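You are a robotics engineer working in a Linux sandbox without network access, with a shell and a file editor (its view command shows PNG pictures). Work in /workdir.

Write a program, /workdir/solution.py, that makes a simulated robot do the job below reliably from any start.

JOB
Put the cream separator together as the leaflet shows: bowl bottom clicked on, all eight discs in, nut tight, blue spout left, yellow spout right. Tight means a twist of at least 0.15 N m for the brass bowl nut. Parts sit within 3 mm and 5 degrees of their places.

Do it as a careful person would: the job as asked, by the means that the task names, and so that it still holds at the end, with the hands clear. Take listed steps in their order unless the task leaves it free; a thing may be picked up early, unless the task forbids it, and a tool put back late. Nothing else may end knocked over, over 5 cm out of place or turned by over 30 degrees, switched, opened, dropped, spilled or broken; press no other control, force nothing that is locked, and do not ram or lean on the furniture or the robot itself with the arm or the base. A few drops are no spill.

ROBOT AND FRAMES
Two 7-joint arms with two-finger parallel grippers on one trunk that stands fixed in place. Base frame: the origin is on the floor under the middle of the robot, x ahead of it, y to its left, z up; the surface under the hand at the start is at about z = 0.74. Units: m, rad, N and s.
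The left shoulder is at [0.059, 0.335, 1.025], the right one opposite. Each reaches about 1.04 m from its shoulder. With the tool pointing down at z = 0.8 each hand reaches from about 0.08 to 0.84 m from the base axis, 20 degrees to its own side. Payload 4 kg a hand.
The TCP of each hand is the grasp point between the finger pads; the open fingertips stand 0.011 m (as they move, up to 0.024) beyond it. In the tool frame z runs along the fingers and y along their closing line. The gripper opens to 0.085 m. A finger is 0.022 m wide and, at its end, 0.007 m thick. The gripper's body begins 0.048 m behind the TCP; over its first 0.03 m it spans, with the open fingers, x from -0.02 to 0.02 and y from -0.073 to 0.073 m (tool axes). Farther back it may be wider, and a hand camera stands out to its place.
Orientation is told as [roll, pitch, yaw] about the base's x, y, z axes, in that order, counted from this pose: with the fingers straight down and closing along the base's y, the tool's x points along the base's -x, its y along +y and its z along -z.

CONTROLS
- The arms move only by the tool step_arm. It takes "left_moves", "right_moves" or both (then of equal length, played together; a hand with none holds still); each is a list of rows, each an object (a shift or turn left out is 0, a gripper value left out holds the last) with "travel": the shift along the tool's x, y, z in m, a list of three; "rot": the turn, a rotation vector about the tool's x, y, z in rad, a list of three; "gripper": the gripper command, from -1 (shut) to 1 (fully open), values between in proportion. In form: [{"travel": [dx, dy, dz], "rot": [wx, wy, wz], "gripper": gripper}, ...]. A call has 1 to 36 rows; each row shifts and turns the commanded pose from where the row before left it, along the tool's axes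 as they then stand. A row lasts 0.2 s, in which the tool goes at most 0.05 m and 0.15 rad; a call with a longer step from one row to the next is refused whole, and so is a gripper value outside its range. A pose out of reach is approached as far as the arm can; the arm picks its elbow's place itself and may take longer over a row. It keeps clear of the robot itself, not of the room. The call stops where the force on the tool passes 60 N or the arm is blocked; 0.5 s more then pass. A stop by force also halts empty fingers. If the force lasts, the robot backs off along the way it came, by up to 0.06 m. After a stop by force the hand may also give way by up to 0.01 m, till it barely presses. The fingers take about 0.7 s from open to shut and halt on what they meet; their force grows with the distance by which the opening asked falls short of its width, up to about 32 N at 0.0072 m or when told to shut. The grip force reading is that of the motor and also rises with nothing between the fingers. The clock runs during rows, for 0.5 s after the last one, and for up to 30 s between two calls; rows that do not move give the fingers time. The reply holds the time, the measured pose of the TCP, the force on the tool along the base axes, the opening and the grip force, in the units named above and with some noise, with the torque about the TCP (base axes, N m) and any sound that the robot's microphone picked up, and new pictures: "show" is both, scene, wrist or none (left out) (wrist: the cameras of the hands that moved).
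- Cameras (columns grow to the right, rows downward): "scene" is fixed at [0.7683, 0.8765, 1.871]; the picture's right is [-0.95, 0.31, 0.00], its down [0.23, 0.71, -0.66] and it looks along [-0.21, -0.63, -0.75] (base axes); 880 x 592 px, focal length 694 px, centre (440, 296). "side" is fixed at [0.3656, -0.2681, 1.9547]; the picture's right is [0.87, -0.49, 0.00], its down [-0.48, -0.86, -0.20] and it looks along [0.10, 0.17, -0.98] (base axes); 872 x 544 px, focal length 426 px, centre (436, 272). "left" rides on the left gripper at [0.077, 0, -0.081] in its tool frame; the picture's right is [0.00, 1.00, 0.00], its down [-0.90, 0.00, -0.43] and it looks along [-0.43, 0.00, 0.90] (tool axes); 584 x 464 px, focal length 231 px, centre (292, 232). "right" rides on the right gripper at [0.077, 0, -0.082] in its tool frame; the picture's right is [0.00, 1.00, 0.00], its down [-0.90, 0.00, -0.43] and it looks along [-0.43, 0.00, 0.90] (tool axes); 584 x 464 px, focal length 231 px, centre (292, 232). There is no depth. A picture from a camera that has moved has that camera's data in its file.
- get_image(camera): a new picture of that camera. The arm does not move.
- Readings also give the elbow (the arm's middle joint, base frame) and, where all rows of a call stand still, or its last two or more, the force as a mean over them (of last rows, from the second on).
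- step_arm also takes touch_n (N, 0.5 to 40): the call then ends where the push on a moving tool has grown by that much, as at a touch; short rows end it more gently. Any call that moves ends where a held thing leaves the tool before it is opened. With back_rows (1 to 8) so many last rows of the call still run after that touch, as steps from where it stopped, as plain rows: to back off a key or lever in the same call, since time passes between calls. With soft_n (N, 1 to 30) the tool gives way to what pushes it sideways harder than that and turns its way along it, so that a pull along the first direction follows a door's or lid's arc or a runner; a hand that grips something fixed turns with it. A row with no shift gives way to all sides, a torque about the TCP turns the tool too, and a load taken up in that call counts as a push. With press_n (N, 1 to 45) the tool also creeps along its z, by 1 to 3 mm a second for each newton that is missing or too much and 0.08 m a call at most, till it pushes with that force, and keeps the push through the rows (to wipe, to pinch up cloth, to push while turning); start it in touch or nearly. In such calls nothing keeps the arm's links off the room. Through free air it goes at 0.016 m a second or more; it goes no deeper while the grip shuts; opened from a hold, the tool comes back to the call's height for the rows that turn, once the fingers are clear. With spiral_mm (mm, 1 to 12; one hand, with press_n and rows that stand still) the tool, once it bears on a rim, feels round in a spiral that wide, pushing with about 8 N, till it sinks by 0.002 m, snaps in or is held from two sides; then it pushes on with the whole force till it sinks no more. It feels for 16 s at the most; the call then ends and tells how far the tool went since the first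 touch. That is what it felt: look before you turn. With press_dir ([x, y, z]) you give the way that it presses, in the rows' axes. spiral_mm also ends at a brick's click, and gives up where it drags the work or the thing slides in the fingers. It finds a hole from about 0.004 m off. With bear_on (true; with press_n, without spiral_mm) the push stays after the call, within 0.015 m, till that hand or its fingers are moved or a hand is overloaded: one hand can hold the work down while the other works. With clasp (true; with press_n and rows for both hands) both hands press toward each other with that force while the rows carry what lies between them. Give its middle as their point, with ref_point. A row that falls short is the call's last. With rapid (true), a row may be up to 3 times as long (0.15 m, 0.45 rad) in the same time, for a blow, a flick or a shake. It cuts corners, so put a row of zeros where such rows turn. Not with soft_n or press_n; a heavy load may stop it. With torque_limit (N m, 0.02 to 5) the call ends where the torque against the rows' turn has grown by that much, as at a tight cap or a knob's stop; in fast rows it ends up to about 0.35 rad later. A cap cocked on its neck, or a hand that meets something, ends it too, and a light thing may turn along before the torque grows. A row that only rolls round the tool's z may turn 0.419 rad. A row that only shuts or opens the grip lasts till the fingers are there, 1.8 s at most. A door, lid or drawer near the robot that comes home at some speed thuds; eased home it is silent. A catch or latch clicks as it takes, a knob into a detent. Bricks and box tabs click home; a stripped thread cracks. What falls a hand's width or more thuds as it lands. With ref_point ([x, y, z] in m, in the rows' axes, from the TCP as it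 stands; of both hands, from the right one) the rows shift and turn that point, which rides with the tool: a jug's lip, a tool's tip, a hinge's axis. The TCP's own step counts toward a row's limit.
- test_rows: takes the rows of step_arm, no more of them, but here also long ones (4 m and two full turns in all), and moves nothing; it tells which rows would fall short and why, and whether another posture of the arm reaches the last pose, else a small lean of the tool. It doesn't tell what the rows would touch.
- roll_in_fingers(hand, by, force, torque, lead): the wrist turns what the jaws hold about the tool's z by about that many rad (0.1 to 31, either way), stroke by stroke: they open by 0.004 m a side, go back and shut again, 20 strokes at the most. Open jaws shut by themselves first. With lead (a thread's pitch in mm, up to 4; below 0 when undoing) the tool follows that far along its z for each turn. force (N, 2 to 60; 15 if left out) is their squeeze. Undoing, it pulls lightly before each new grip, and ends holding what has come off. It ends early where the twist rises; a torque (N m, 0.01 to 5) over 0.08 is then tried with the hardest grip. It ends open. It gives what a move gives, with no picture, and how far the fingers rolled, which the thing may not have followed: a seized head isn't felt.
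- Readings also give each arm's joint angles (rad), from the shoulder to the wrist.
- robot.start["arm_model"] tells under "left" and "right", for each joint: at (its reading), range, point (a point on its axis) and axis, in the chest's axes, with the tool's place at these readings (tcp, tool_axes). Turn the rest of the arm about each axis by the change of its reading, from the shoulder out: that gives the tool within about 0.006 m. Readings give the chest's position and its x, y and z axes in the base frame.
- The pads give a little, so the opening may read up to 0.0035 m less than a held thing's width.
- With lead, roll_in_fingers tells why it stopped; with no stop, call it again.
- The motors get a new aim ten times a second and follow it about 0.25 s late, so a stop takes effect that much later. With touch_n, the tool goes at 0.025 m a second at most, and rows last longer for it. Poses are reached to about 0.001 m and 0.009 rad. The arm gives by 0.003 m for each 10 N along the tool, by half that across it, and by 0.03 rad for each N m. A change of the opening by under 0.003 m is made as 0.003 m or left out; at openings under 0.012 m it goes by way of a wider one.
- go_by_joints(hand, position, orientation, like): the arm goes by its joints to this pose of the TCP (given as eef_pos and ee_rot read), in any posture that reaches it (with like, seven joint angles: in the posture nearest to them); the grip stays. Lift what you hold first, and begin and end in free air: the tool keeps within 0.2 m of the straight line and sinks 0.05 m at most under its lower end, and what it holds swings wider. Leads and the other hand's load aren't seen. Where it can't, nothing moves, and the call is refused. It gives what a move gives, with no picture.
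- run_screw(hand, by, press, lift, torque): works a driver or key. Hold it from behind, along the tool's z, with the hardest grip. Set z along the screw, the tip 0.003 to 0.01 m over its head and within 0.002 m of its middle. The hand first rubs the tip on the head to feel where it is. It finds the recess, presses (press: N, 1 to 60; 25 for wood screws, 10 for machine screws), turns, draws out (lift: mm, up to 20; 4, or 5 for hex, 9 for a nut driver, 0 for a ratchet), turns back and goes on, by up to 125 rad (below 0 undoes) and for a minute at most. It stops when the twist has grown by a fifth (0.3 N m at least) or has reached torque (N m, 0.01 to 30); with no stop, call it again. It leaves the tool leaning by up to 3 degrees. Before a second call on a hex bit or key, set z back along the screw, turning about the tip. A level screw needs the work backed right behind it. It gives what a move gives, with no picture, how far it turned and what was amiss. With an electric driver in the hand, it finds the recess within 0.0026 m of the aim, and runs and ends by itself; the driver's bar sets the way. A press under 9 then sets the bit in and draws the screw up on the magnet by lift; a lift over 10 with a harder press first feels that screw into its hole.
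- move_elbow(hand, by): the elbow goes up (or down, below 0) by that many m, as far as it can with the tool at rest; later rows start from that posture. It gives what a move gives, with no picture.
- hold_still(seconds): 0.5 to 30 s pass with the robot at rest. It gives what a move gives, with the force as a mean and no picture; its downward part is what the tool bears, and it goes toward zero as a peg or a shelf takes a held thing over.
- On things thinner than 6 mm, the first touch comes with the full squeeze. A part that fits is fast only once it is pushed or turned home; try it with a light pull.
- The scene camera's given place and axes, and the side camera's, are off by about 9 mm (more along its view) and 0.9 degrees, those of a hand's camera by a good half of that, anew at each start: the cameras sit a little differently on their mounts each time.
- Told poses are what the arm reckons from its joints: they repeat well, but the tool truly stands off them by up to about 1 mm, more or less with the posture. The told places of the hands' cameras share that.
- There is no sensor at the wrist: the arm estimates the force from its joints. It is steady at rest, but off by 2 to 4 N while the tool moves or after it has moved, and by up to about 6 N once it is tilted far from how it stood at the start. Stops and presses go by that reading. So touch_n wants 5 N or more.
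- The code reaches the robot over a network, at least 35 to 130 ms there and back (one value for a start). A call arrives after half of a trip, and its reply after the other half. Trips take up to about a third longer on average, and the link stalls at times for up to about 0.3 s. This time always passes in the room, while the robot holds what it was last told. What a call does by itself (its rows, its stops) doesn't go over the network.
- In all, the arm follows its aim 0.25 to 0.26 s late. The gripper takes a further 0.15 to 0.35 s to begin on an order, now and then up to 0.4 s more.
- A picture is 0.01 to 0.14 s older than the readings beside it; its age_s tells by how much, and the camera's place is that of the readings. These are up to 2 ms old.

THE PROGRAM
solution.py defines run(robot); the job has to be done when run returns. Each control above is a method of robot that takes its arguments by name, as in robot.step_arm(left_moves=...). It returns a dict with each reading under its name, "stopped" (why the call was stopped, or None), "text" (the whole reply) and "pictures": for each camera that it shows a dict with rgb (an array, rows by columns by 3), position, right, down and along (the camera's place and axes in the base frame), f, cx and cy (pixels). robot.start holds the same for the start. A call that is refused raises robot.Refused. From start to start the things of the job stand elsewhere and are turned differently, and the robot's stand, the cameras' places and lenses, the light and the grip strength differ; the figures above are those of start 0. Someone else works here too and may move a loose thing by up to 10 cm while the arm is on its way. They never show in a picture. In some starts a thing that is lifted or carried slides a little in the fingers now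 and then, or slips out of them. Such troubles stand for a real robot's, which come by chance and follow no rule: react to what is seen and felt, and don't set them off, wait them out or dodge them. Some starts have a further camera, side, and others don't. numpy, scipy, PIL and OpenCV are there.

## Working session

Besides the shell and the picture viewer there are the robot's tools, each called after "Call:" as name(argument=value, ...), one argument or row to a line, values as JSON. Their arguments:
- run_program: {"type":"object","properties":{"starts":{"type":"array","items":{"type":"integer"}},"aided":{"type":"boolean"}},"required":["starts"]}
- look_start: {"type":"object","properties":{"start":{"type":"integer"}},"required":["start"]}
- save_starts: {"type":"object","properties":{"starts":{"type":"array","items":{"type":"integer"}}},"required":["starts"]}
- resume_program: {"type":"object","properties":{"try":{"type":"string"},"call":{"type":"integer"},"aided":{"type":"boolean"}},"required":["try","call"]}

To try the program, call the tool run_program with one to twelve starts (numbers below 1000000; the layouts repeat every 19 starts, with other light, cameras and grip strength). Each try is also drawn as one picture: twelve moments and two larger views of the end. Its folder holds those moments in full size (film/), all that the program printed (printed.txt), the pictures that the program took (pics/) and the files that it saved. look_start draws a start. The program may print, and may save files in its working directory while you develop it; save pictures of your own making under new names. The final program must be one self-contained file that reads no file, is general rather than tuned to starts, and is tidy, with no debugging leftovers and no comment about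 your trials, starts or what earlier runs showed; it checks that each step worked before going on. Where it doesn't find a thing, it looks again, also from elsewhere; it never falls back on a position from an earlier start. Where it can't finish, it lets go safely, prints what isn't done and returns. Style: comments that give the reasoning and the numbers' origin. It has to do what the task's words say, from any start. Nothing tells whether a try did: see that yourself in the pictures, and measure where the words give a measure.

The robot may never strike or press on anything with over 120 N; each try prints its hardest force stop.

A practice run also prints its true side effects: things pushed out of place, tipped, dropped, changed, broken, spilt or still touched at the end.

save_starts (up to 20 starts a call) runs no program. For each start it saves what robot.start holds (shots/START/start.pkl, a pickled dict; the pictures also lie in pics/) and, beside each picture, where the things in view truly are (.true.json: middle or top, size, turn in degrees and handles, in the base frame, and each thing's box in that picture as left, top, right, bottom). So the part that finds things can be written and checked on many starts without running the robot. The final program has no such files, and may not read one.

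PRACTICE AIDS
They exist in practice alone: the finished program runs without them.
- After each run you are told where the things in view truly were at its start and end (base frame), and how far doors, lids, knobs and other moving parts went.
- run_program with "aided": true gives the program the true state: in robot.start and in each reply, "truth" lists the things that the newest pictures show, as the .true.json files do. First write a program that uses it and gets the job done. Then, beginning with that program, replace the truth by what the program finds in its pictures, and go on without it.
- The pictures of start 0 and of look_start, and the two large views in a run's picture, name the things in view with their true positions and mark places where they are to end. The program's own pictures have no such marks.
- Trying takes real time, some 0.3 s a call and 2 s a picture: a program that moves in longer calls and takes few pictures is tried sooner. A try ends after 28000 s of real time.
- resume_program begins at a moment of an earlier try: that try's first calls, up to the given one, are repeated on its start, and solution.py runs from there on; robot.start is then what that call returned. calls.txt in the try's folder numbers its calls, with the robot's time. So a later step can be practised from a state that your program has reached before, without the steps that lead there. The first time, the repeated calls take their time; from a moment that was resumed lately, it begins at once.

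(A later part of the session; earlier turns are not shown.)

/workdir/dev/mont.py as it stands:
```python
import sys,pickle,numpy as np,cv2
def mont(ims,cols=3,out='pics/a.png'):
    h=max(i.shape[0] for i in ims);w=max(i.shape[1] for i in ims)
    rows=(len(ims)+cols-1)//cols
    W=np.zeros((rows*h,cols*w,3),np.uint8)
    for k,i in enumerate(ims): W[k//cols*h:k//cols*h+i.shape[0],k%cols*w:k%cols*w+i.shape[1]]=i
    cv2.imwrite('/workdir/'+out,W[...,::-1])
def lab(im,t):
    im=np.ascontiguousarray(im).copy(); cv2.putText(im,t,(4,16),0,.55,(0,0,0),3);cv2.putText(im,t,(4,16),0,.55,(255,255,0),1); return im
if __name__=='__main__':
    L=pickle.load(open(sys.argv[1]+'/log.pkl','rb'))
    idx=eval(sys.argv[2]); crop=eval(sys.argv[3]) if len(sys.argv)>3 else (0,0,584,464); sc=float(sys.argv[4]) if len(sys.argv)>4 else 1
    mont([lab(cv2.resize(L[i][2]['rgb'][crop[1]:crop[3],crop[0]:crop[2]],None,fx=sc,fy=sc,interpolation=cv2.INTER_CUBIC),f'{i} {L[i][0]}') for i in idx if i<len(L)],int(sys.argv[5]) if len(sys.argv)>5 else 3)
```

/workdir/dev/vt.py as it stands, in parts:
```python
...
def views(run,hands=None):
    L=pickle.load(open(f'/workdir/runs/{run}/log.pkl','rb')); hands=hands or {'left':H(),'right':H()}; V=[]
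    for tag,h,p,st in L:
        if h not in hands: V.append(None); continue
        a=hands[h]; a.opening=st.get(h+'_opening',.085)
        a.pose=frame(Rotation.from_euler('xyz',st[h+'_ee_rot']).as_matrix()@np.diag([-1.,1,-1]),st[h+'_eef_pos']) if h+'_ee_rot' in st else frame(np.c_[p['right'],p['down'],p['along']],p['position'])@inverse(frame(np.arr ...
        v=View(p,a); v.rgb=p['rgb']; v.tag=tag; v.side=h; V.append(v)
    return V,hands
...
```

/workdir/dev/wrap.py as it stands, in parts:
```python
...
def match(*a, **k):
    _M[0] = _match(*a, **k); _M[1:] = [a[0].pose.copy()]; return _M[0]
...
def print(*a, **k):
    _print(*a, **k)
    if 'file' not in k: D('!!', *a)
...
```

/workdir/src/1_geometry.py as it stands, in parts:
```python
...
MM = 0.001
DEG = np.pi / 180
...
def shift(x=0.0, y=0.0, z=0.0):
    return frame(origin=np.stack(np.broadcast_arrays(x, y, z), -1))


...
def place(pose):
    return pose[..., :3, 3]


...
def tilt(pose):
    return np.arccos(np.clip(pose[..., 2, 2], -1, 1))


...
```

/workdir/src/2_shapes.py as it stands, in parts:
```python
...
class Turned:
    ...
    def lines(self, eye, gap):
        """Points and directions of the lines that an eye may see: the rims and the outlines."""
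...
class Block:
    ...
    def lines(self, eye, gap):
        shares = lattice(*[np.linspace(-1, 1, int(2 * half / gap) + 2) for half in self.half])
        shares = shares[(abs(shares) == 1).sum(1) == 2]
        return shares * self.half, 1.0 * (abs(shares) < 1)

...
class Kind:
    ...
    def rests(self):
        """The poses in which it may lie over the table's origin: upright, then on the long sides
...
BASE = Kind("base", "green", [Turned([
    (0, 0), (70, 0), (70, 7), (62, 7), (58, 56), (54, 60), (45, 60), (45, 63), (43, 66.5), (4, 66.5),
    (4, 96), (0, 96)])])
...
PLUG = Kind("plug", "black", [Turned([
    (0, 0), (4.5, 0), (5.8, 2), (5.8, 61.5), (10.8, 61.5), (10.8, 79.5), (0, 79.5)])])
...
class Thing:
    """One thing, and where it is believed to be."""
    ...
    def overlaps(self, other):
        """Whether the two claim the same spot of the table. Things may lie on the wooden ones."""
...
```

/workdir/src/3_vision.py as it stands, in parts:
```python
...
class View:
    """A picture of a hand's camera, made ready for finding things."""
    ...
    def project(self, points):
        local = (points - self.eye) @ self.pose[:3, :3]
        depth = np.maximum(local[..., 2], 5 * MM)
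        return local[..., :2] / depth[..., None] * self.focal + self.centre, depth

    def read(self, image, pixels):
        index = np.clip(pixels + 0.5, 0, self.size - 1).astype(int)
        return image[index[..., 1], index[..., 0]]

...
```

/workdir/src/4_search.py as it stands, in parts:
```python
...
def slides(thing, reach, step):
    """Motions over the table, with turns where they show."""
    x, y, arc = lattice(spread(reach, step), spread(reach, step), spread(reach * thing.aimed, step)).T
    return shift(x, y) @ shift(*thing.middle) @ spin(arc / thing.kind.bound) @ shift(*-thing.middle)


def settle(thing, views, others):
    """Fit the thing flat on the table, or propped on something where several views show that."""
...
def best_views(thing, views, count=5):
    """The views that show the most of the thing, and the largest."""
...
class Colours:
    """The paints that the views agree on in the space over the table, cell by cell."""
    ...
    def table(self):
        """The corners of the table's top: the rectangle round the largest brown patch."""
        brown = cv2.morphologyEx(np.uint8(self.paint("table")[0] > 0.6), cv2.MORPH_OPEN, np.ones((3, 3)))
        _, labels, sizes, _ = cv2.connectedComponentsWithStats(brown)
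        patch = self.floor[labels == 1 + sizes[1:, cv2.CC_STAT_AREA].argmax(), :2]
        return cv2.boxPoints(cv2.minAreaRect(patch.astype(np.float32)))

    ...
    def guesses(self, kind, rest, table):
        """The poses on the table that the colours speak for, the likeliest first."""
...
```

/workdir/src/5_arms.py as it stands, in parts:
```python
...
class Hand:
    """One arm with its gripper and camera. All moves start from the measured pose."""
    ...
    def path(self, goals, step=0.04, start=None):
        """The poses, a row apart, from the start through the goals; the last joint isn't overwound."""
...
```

Call:
run_program(
  starts=[29],
  aided=true,
)

```text
start 29: the program ran to its end; ended at 68 s after 57 calls; force stops 0; side effects: none; picture: runs/016_start29/film.png
truly, at the start (base frame, m): red rubber ring middle [0.539, 0.54, 0.742], turned 115.0 degrees; separator disc middle [0.293, 0.143, 0.753], turned 0.0 degrees; separator disc middle [0.287, 0.265, 0.753], turned -91.0 degrees; separator disc middle [0.318, 0.375, 0.753], turned -111.0 degrees; separator disc middle [0.31, 0.52, 0.753], turned -11.0 degrees; separator disc middle [0.399, 0.131, 0.753], turned 23.0 degrees; separator disc middle [0.405, 0.288, 0.753], turned -90.0 degrees; separator disc middle [0.411, 0.391, 0.753], turned -92.0 degrees; separator disc middle [0.41, 0.493, 0.753], turned -86.0 degrees; white top disc middle [0.605, 0.331, 0.758], turned 177.0 degrees; separator bowl hood middle [0.489, 0.304, 0.784], turned -87.0 degrees; blue skim spout middle [0.34, -0.114, 0.786], turned -86.0 degrees; yellow cream spout middle [0.39, -0.332, 0.756], turned 11.0 degrees; white float chamber middle [0.578, -0.144, 0.76], turned -108.0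 degrees; red float middle [0.707, -0.025, 0.75], turned 149.0 degrees; steel milk tank middle [0.636, -0.348, 0.773], turned 92.0 degrees
truly, at the end (base frame, m): red rubber ring middle [0.539, 0.54, 0.742], turned 115.0 degrees; separator disc middle [0.293, 0.143, 0.753], turned 0.0 degrees; separator disc middle [0.287, 0.265, 0.753], turned -91.0 degrees; separator disc middle [0.318, 0.375, 0.753], turned -111.0 degrees; separator disc middle [0.31, 0.52, 0.753], turned -11.0 degrees; separator disc middle [0.399, 0.131, 0.753], turned 23.0 degrees; separator disc middle [0.405, 0.288, 0.753], turned -90.0 degrees; separator disc middle [0.411, 0.391, 0.753], turned -92.0 degrees; separator disc middle [0.41, 0.493, 0.753], turned -86.0 degrees; white top disc middle [0.605, 0.331, 0.758], turned 177.0 degrees; separator bowl hood middle [0.489, 0.304, 0.784], turned -87.0 degrees; blue skim spout middle [0.34, -0.114, 0.786], turned -86.0 degrees; yellow cream spout middle [0.39, -0.332, 0.756], turned 11.0 degrees; white float chamber middle [0.578, -0.144, 0.76], turned -108.0 degrees; red float middle [0.707, -0.025, 0.75], turned 149.0 degrees; steel milk tank middle [0.636, -0.348, 0.773], turned 92.0 degrees
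```

```bash
cd /workdir; python3 -c "
import pickle,numpy as np
np.set_printoptions(precision=2,suppress=True,linewidth=200)
for d,n,s,c,m,r in pickle.load(open('runs/016_start29/L.pkl','rb')): print(d,n,s,'err',m-c,r)
"
```

```text
[0. 0. 0.] 1 0 err [-1.52 -0.16 -0.09] [-0.34  0.23 -0.  ]
[0. 0. 0.] 1 0 err [-1.45 -0.29 -0.19] [-0.34  0.23 -0.  ]
[0. 0. 0.] 1 0 err [-1.45 -0.28 -0.09] [-0.34  0.23 -0.  ]
[0. 0. 0.] 1 0 err [-1.45 -0.28 -0.09] [-0.34  0.23 -0.  ]
[0. 0. 0.] 1 0 err [-1.45 -0.28 -0.09] [-0.34  0.23 -0.  ]
[0.3 0.  0. ] 1 0 err [-1.75 -0.28 -0.09] [-0.34  0.23 -0.  ]
[0.3 0.  0. ] 1 0 err [-2.05 -0.28 -0.09] [-0.34  0.23 -0.  ]
[0.3 0.  0. ] 1 0 err [-0.8  -0.35 -0.3 ] [-0.34  0.23 -0.  ]
[0.3 0.  0. ] 1 0 err [-1.22 -0.41 -0.3 ] [-0.34  0.23 -0.  ]
[0.3 0.  0. ] 1 0 err [-1.52 -0.41 -0.3 ] [-0.34  0.23 -0.  ]
[0.3 0.  0. ] 1 0 err [-1.82 -0.41 -0.3 ] [-0.34  0.23 -0.  ]
[0.3 0.  0. ] 1 0 err [-1.32 -1.19 -0.19] [-0.34  0.23 -0.  ]
[0.3 0.  0. ] 1 0 err [-0.81 -0.29 -0.4 ] [-0.34  0.23 -0.  ]
[-0.3  0.   0. ] 1 0 err [-0.54 -0.38 -0.3 ] [-0.34  0.23 -0.  ]
[-0.3  0.   0. ] 1 0 err [-0.83 -1.25 -0.19] [-0.34  0.23 -0.  ]
[-0.3  0.   0. ] 1 0 err [-1.43 -0.13 -0.1 ] [-0.34  0.23 -0.  ]
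[-0.3  0.   0. ] 1 0 err [-0.97 -0.28 -0.1 ] [-0.34  0.23 -0.  ]
[-0.3  0.   0. ] 1 0 err [-0.7  -0.38 -0.1 ] [-0.34  0.23 -0.  ]
[-0.3  0.   0. ] 1 0 err [-0.47 -0.25 -0.1 ] [-0.34  0.23 -0.  ]
[-0.3  0.   0. ] 1 0 err [-1.84 -0.57 -0.09] [-0.34  0.23 -0.  ]
[-0.3  0.   0. ] 1 0 err [-1.41 -0.51 -0.09] [-0.34  0.23 -0.  ]
[0. 1. 0.] 1 0 err [-0.61 -0.6  -0.  ] [-0.34  0.23 -0.  ]
[0. 1. 0.] 1 0 err [-1.54 -0.89 -0.  ] [-0.34  0.23 -0.  ]
[0. 1. 0.] 1 0 err [-1.29 -0.4   0.08] [-0.34  0.23 -0.  ]
[0. 1. 0.] 1 0 err [-0.67 -0.76 -0.13] [-0.34  0.23 -0.  ]
[ 0. -1.  0.] 1 0 err [-1.41 -0.46  0.38] [-0.34  0.23 -0.  ]
[ 0. -1.  0.] 1 0 err [-0.67 -0.44 -0.31] [-0.34  0.23 -0.  ]
[ 0. -1.  0.] 1 0 err [-1.5  -0.11  0.1 ] [-0.34  0.23 -0.  ]
[ 0. -1.  0.] 1 0 err [-1.06 -0.72  0.01] [-0.34  0.23 -0.  ]
[ 0.  0. 40.] 4 0 err [-0.96 -0.55 -0.09] [-0.34  0.11 -0.  ]
[0. 0. 0.] 1 0 err [-1.06 -0.53 -0.69] [-0.34  0.23 -0.  ]
[  0.   0. -40.] 4 0 err [-1.33  0.09 -0.5 ] [-0.4   0.23 -0.  ]
[0. 0. 0.] 1 0 err [-1.2  -0.15 -0.19] [-0.34  0.23 -0.  ]
[ 0.  0. 40.] 4 0 err [-0.61 -0.45 -0.09] [-0.34  0.11 -0.  ]
[0. 0. 0.] 1 0 err [-0.56 -0.26 -0.59] [-0.34  0.23 -0.  ]
[  0.   0. -40.] 4 0 err [-1.42 -0.51 -0.79] [-0.4   0.23 -0.  ]
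[0. 0. 0.] 1 0 err [-1.35 -0.63 -0.29] [-0.34  0.23 -0.  ]
[ 0.  0. 40.] 4 0 err [-1.34 -0.43 -0.09] [-0.34  0.11 -0.  ]
[0. 0. 0.] 1 0 err [-1.29 -0.25 -0.89] [-0.34  0.23 -0.  ]
[  0.   0. -40.] 4 0 err [-1.42 -0.2  -0.79] [-0.4   0.23 -0.  ]
[0. 0. 0.] 1 0 err [-1.16 -0.37  0.21] [-0.34  0.23 -0.  ]
[ 0.  0. 40.] 10 0 err [-0.97  0.08 -0.39] [-0.34  0.11 -0.  ]
[  0.   0. -40.] 4 3 err [-0.95 -0.02 -0.4 ] [-0.34  0.23 -0.  ]
[ 0.  0. 40.] 10 0 err [-0.52 -0.16  0.51] [-0.34  0.11 -0.  ]
[  0.   0. -40.] 4 3 err [-0.78 -0.5  -0.49] [-0.34  0.23 -0.  ]
[ 0.  0. 40.] 10 0 err [-1.06 -0.21 -0.39] [-0.34  0.11 -0.  ]
[  0.   0. -40.] 4 3 err [-1.06 -0.73 -0.79] [-0.34  0.23 -0.  ]
[40.  0.  0.] 2 0 err [-1.   -0.16 -0.55] [-0.34  0.11 -0.  ]
[-40.   0.   0.] 2 0 err [-1.23 -0.25 -0.19] [-0.4   0.23 -0.  ]
[ 0. 40.  0.] 2 0 err [-1.18 -0.59 -0.65] [-0.23  0.11 -0.  ]
[  0. -40.   0.] 2 0 err [-1.46  0.35 -0.2 ] [-0.4   0.23 -0.  ]
[40.  0.  0.] 2 0 err [-0.88 -1.14 -0.45] [-0.34  0.11 -0.  ]
[-40.   0.   0.] 2 0 err [-1.79 -0.71 -0.69] [-0.34  0.34 -0.  ]
[ 0. 40.  0.] 2 0 err [-1.45 -0.09 -0.55] [-0.23  0.23 -0.  ]
[  0. -40.   0.] 2 0 err [-2.05 -0.2  -0.09] [-0.4   0.23 -0.  ]
```

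```bash
cd /workdir; cat dev/vt.py; ls runs/015_start31/film | head -20
```

```text
import sys,pickle,glob,time,numpy as np
sys.path.insert(0,'/workdir/dev')
from mont import mont,lab
for f in sorted(glob.glob('/workdir/src/[1-4]_*.py')): exec(compile(open(f).read(),f,'exec'))
np.set_printoptions(precision=4,suppress=True,linewidth=200)
class H:
    def __init__(s): s.mount=np.eye(4); s.brown=s.camera=None
def views(run,hands=None):
    L=pickle.load(open(f'/workdir/runs/{run}/log.pkl','rb')); hands=hands or {'left':H(),'right':H()}; V=[]
    for tag,h,p,st in L:
        if h not in hands: V.append(None); continue
        a=hands[h]; a.opening=st.get(h+'_opening',.085)
        a.pose=frame(Rotation.from_euler('xyz',st[h+'_ee_rot']).as_matrix()@np.diag([-1.,1,-1]),st[h+'_eef_pos']) if h+'_ee_rot' in st else frame(np.c_[p['right'],p['down'],p['along']],p['position'])@inverse(frame(np.array([[0,1,0],[-.9026,0,-.4305],[-.4305,0,.9026]]).T,[.077,0,-.081]))
        v=View(p,a); v.rgb=p['rgb']; v.tag=tag; v.side=h; V.append(v)
    return V,hands
def cal6():
    D,O=pickle.load(open('/workdir/dev/cal6b.pkl','rb')); hs={}
    for h in D: hs[h]=H(); hs[h].mount=motion(D[h][:6])
    return hs
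def over(v,things,sc=2,crop=None,others=None,mask=False,gap=4):
    im=v.rgb.copy()
    if mask: im[~v.free]=(im[~v.free]*.6+[0,80,0]).astype(np.uint8)
    im=cv2.resize(im,None,fx=sc,fy=sc,interpolation=cv2.INTER_CUBIC)
    for t in things:
        P,n=v.lines(t,[o for o in (others or things) if o is not t],gap)
        for x,y in ((v.project(P)[0]+.5)*sc-.5).round().astype(int): im[max(y-(sc>2),0):y+1,max(x-(sc>2),0):x+1]=(255,0,255)
    if crop is not None: im=im[int(max(crop[1],0)*sc):int(crop[3]*sc),int(max(crop[0],0)*sc):int(crop[2]*sc)]
    return im
def zoom(v,t,size=420,others=None,k=1.05):
    u,d=v.project(t.middle); r=t.kind.bound*v.focal/d*k; sc=size/(2*r)
    return over(v,[t],sc,(u[0]-r,u[1]-r,u[0]+r,u[1]+r),others)[:size,:size]
NAMES={'red rubber ring':RING,'separator disc':DISC,'white top disc':TOP_DISC,'separator bowl hood':HOOD,'blue skim spout':BLUE,'yellow cream spout':YELLOW,'white float chamber':CHAMBER,'red float':FLOAT,'steel milk tank':TANK}
def truth(run):
    out=[]
    for t in pickle.load(open(f'/workdir/runs/{run}/truth.pkl','rb')):
        k=NAMES.get(t['name'])
        if k is None: continue
        y=(t['yaw']+180*(k is BLUE))*DEG
        out.append(Thing(k,shift(*t['centre'][:2],.74)@spin(y)@shift(-.0275*(k.span>0))))
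    return out
00_0s.png
01_22s.png
02_41s.png
03_78s.png
04_101s.png
05_126s.png
06_164s.png
07_195s.png
08_230s.png
09_274s.png
10_329s.png
11_376s.png
```

View /workdir/runs/015_start31/film.png

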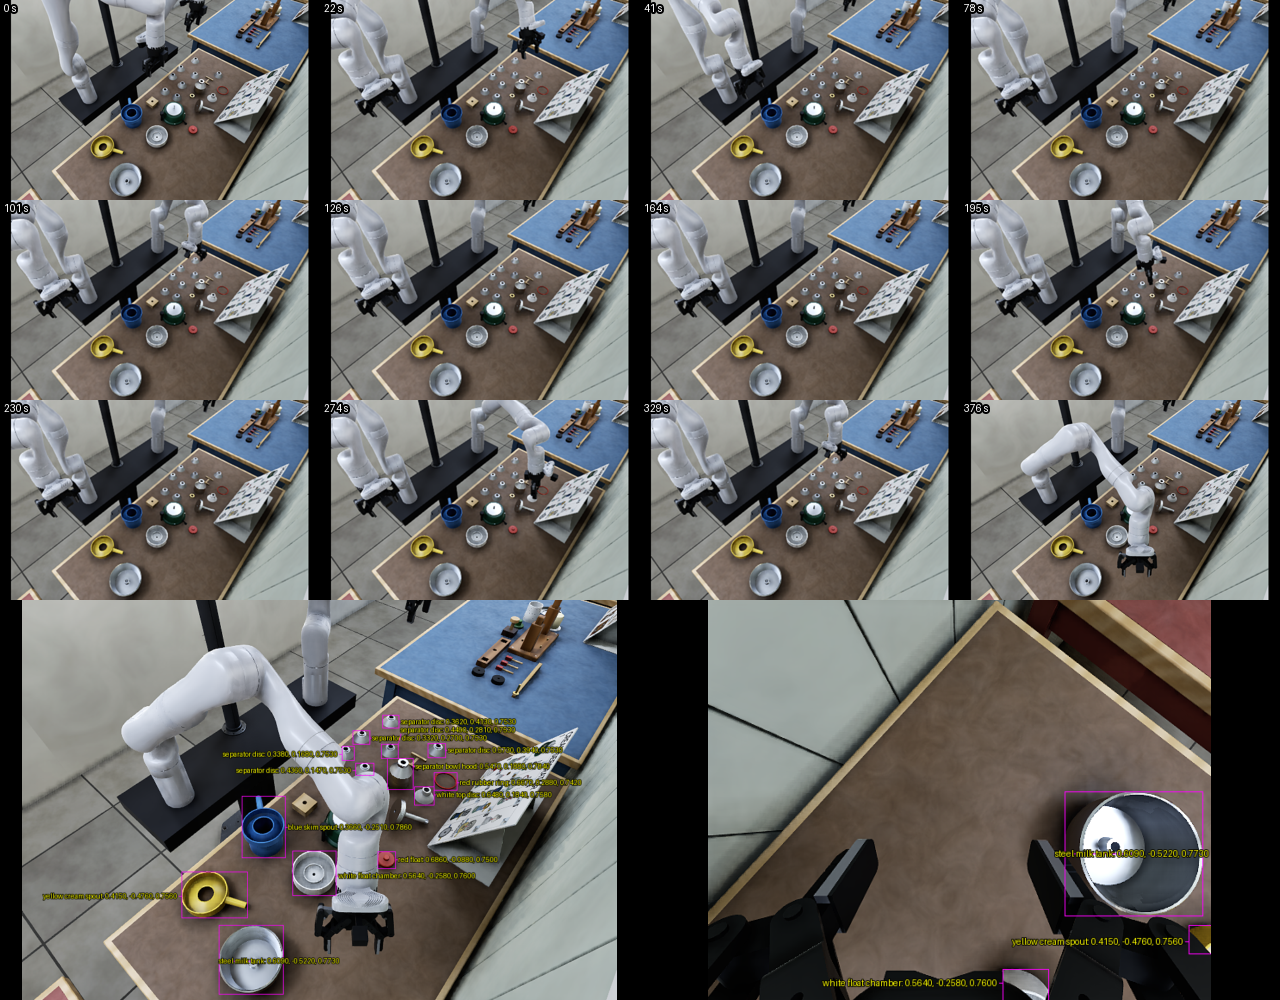

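```bash
cd /workdir; cat > dev/rv.py <<'E'
"""views of real-solution runs"""
import sys,pickle,glob,time,numpy as np
sys.path.insert(0,'/workdir/dev')
from mont import mont,lab
for f in sorted(glob.glob('/workdir/src/[1-7]_*.py')): exec(compile(open(f).read(),f,'exec'))
np.set_printoptions(precision=1,suppress=True,linewidth=200)
KINDS={k.name:k for k in list(globals().values()) if isinstance(k,Kind)}
class Run:
    def __init__(s,run):
        s.dir=glob.glob(f'/workdir/runs/{run}')[0]; s.L=pickle.load(open(s.dir+'/views.pkl','rb'))
        s.hands={}
        for side in ('left','right'):
            h=s.hands[side]=Hand(None,{},side); last=[r for r in s.L if r['side']==side]
            if last: h.mount=last[-1]['mount']; h.camera=last[-1]['camera']
    def rgb(s,n): return cv2.imdecode(s.L[n]['picture']['rgb'],1)
    def view(s,n):
        r=s.L[n]; h=s.hands[r['side']]; h.readings=r['st']; h.brown=r['brown']
        v=View(dict(r['picture'],rgb=s.rgb(n)),h); v.rgb=s.rgb(n); v.n=n; return v
    def things(s,n):
        out=[]
        for name,pose,fitted,held in s.L[n]['things']:
            t=Thing(KINDS[name],pose.copy(),fitted); t.held=held; out.append(t)
        return out
def over(v,things,sc=2,crop=None,others=None,mask=False,gap=4):
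    im=v.rgb.copy()
    if mask: im[~v.free]=(im[~v.free]*.6+[0,80,0]).astype(np.uint8)
    im=cv2.resize(im,None,fx=sc,fy=sc,interpolation=cv2.INTER_CUBIC)
    for t in things:
        P,n=v.lines(t,[o for o in (others or things) if o is not t],gap)
        for x,y in ((v.project(P)[0]+.5)*sc-.5).round().astype(int): im[max(y-(sc>2),0):y+1,max(x-(sc>2),0):x+1]=(255,0,255)
    if crop is not None: im=im[int(max(crop[1],0)*sc):int(crop[3]*sc),int(max(crop[0],0)*sc):int(crop[2]*sc)]
    return im
def zoom(v,t,size=420,others=None,k=1.05,draw=True):
    u,d=v.project(t.middle); r=min(t.kind.bound*v.focal/d*k,290); sc=size/(2*r)
    return over(v,([t] if draw is True else draw or []),sc,(u[0]-r,u[1]-r,u[0]+r,u[1]+r),others)[:size,:size]
def sheet(ims,cols,path='/tmp/o.png',names=None):
    H=max(i.shape[0] for i in ims); W=max(i.shape[1] for i in ims); rows=-(-len(ims)//cols)
    out=np.zeros((rows*H,cols*W,3),np.uint8)
    for n,i in enumerate(ims):
        y,x=n//cols*H,n%cols*W; out[y:y+i.shape[0],x:x+i.shape[1]]=i
        if names: cv2.putText(out,str(names[n]),(x+3,y+14),0,.45,(255,255,0),1,cv2.LINE_AA)
    cv2.imwrite(path,out[...,::-1])
E
cat > /tmp/a.py <<'E'
exec(open('/workdir/dev/rv.py').read())
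R=Run('015_start31')
sheet([R.rgb(n) for n in (3,6,7,8,9,10)],3,names=(3,6,7,8,9,10))
E
python3 /tmp/a.py
```

```text
(no output)
```

View /tmp/o.png

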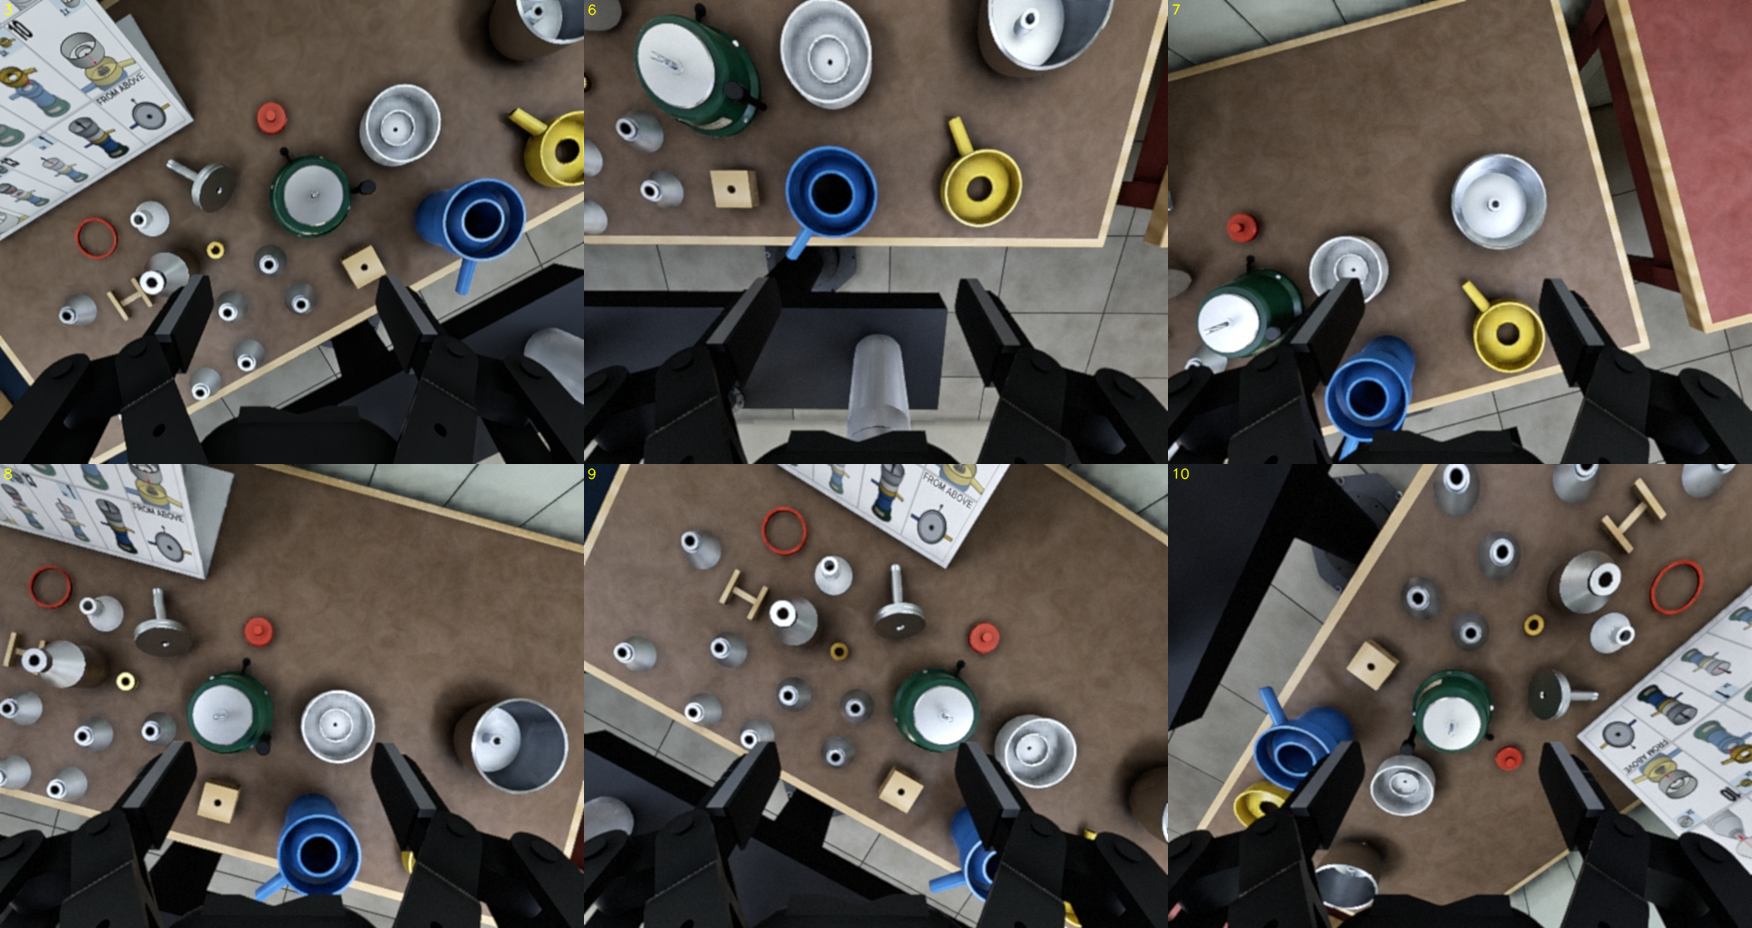

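```bash
cd /workdir; cat > /tmp/a.py <<'E'
exec(open('/workdir/dev/rv.py').read())
R=Run('015_start31'); V=[R.view(n) for n in range(12)]; T=R.things(12)
base=[t for t in T if t.kind is BASE][0]
C=Colours(V); tab=C.table()
for g in C.guesses(PLUG,PLUG.rests()[0],tab)[:8]:
    t=Thing(PLUG,g); s=best_views(t,V); o=[x.kind.name for x in T if t.overlaps(x)]
    match(t,s[:3],T,slides(t,.015,.003),soft=True); f=match(t,s,T,slides(t,.003,.001))
    print((place(g)-place(base.pose))/MM,(place(t.pose)-place(base.pose))/MM,o,round(f,2))
t=Thing(PLUG,shift(0,-.075)@base.pose); s=best_views(t,V); match(t,s,T,slides(t,.03,.003),soft=True); print(match(t,s,T,slides(t,.003,.001)),(place(t.pose)-place(base.pose))/MM)
settle(t,s,T); print(t.propped,tilt(t.pose)/DEG,(place(t.pose)-place(base.pose))/MM,match(t,s,T))
sheet([zoom(V[n],t,400,T,2.2,d) for d in (False,[t,base]) for n in (3,6,8,10)],4)
E
python3 /tmp/a.py
```

```text
[ 102.6 -646.4   -0. ] [ 102.6 -651.4   -0. ] [] -0.0
[ 294.6 -646.4   -0. ] [ 287.6 -638.4   -0. ] [] 0.13
[ 264.6 -640.4   -0. ] [ 265.6 -647.4   -0. ] [] 0.18
[  90.6 -358.4   -0. ] [ 102.6 -357.4   -0. ] [] 0.05
[  84.6 -334.4   -0. ] [  96.6 -352.4   -0. ] [] 0.04
[ 156.6 -640.4   -0. ] [ 168.6 -654.4   -0. ] [] 0.05
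[ -83.4 -634.4   -0. ] [ -80.4 -651.4   -0. ] [] 0.18
[  6.6 193.6  -0. ] [  1.6 181.6  -0. ] ['nut'] 0.11
0.5034076542530245 [-29. -73.   0.]
False 0.0 [-28.6 -72.8   0. ] 0.5079156968651748
```

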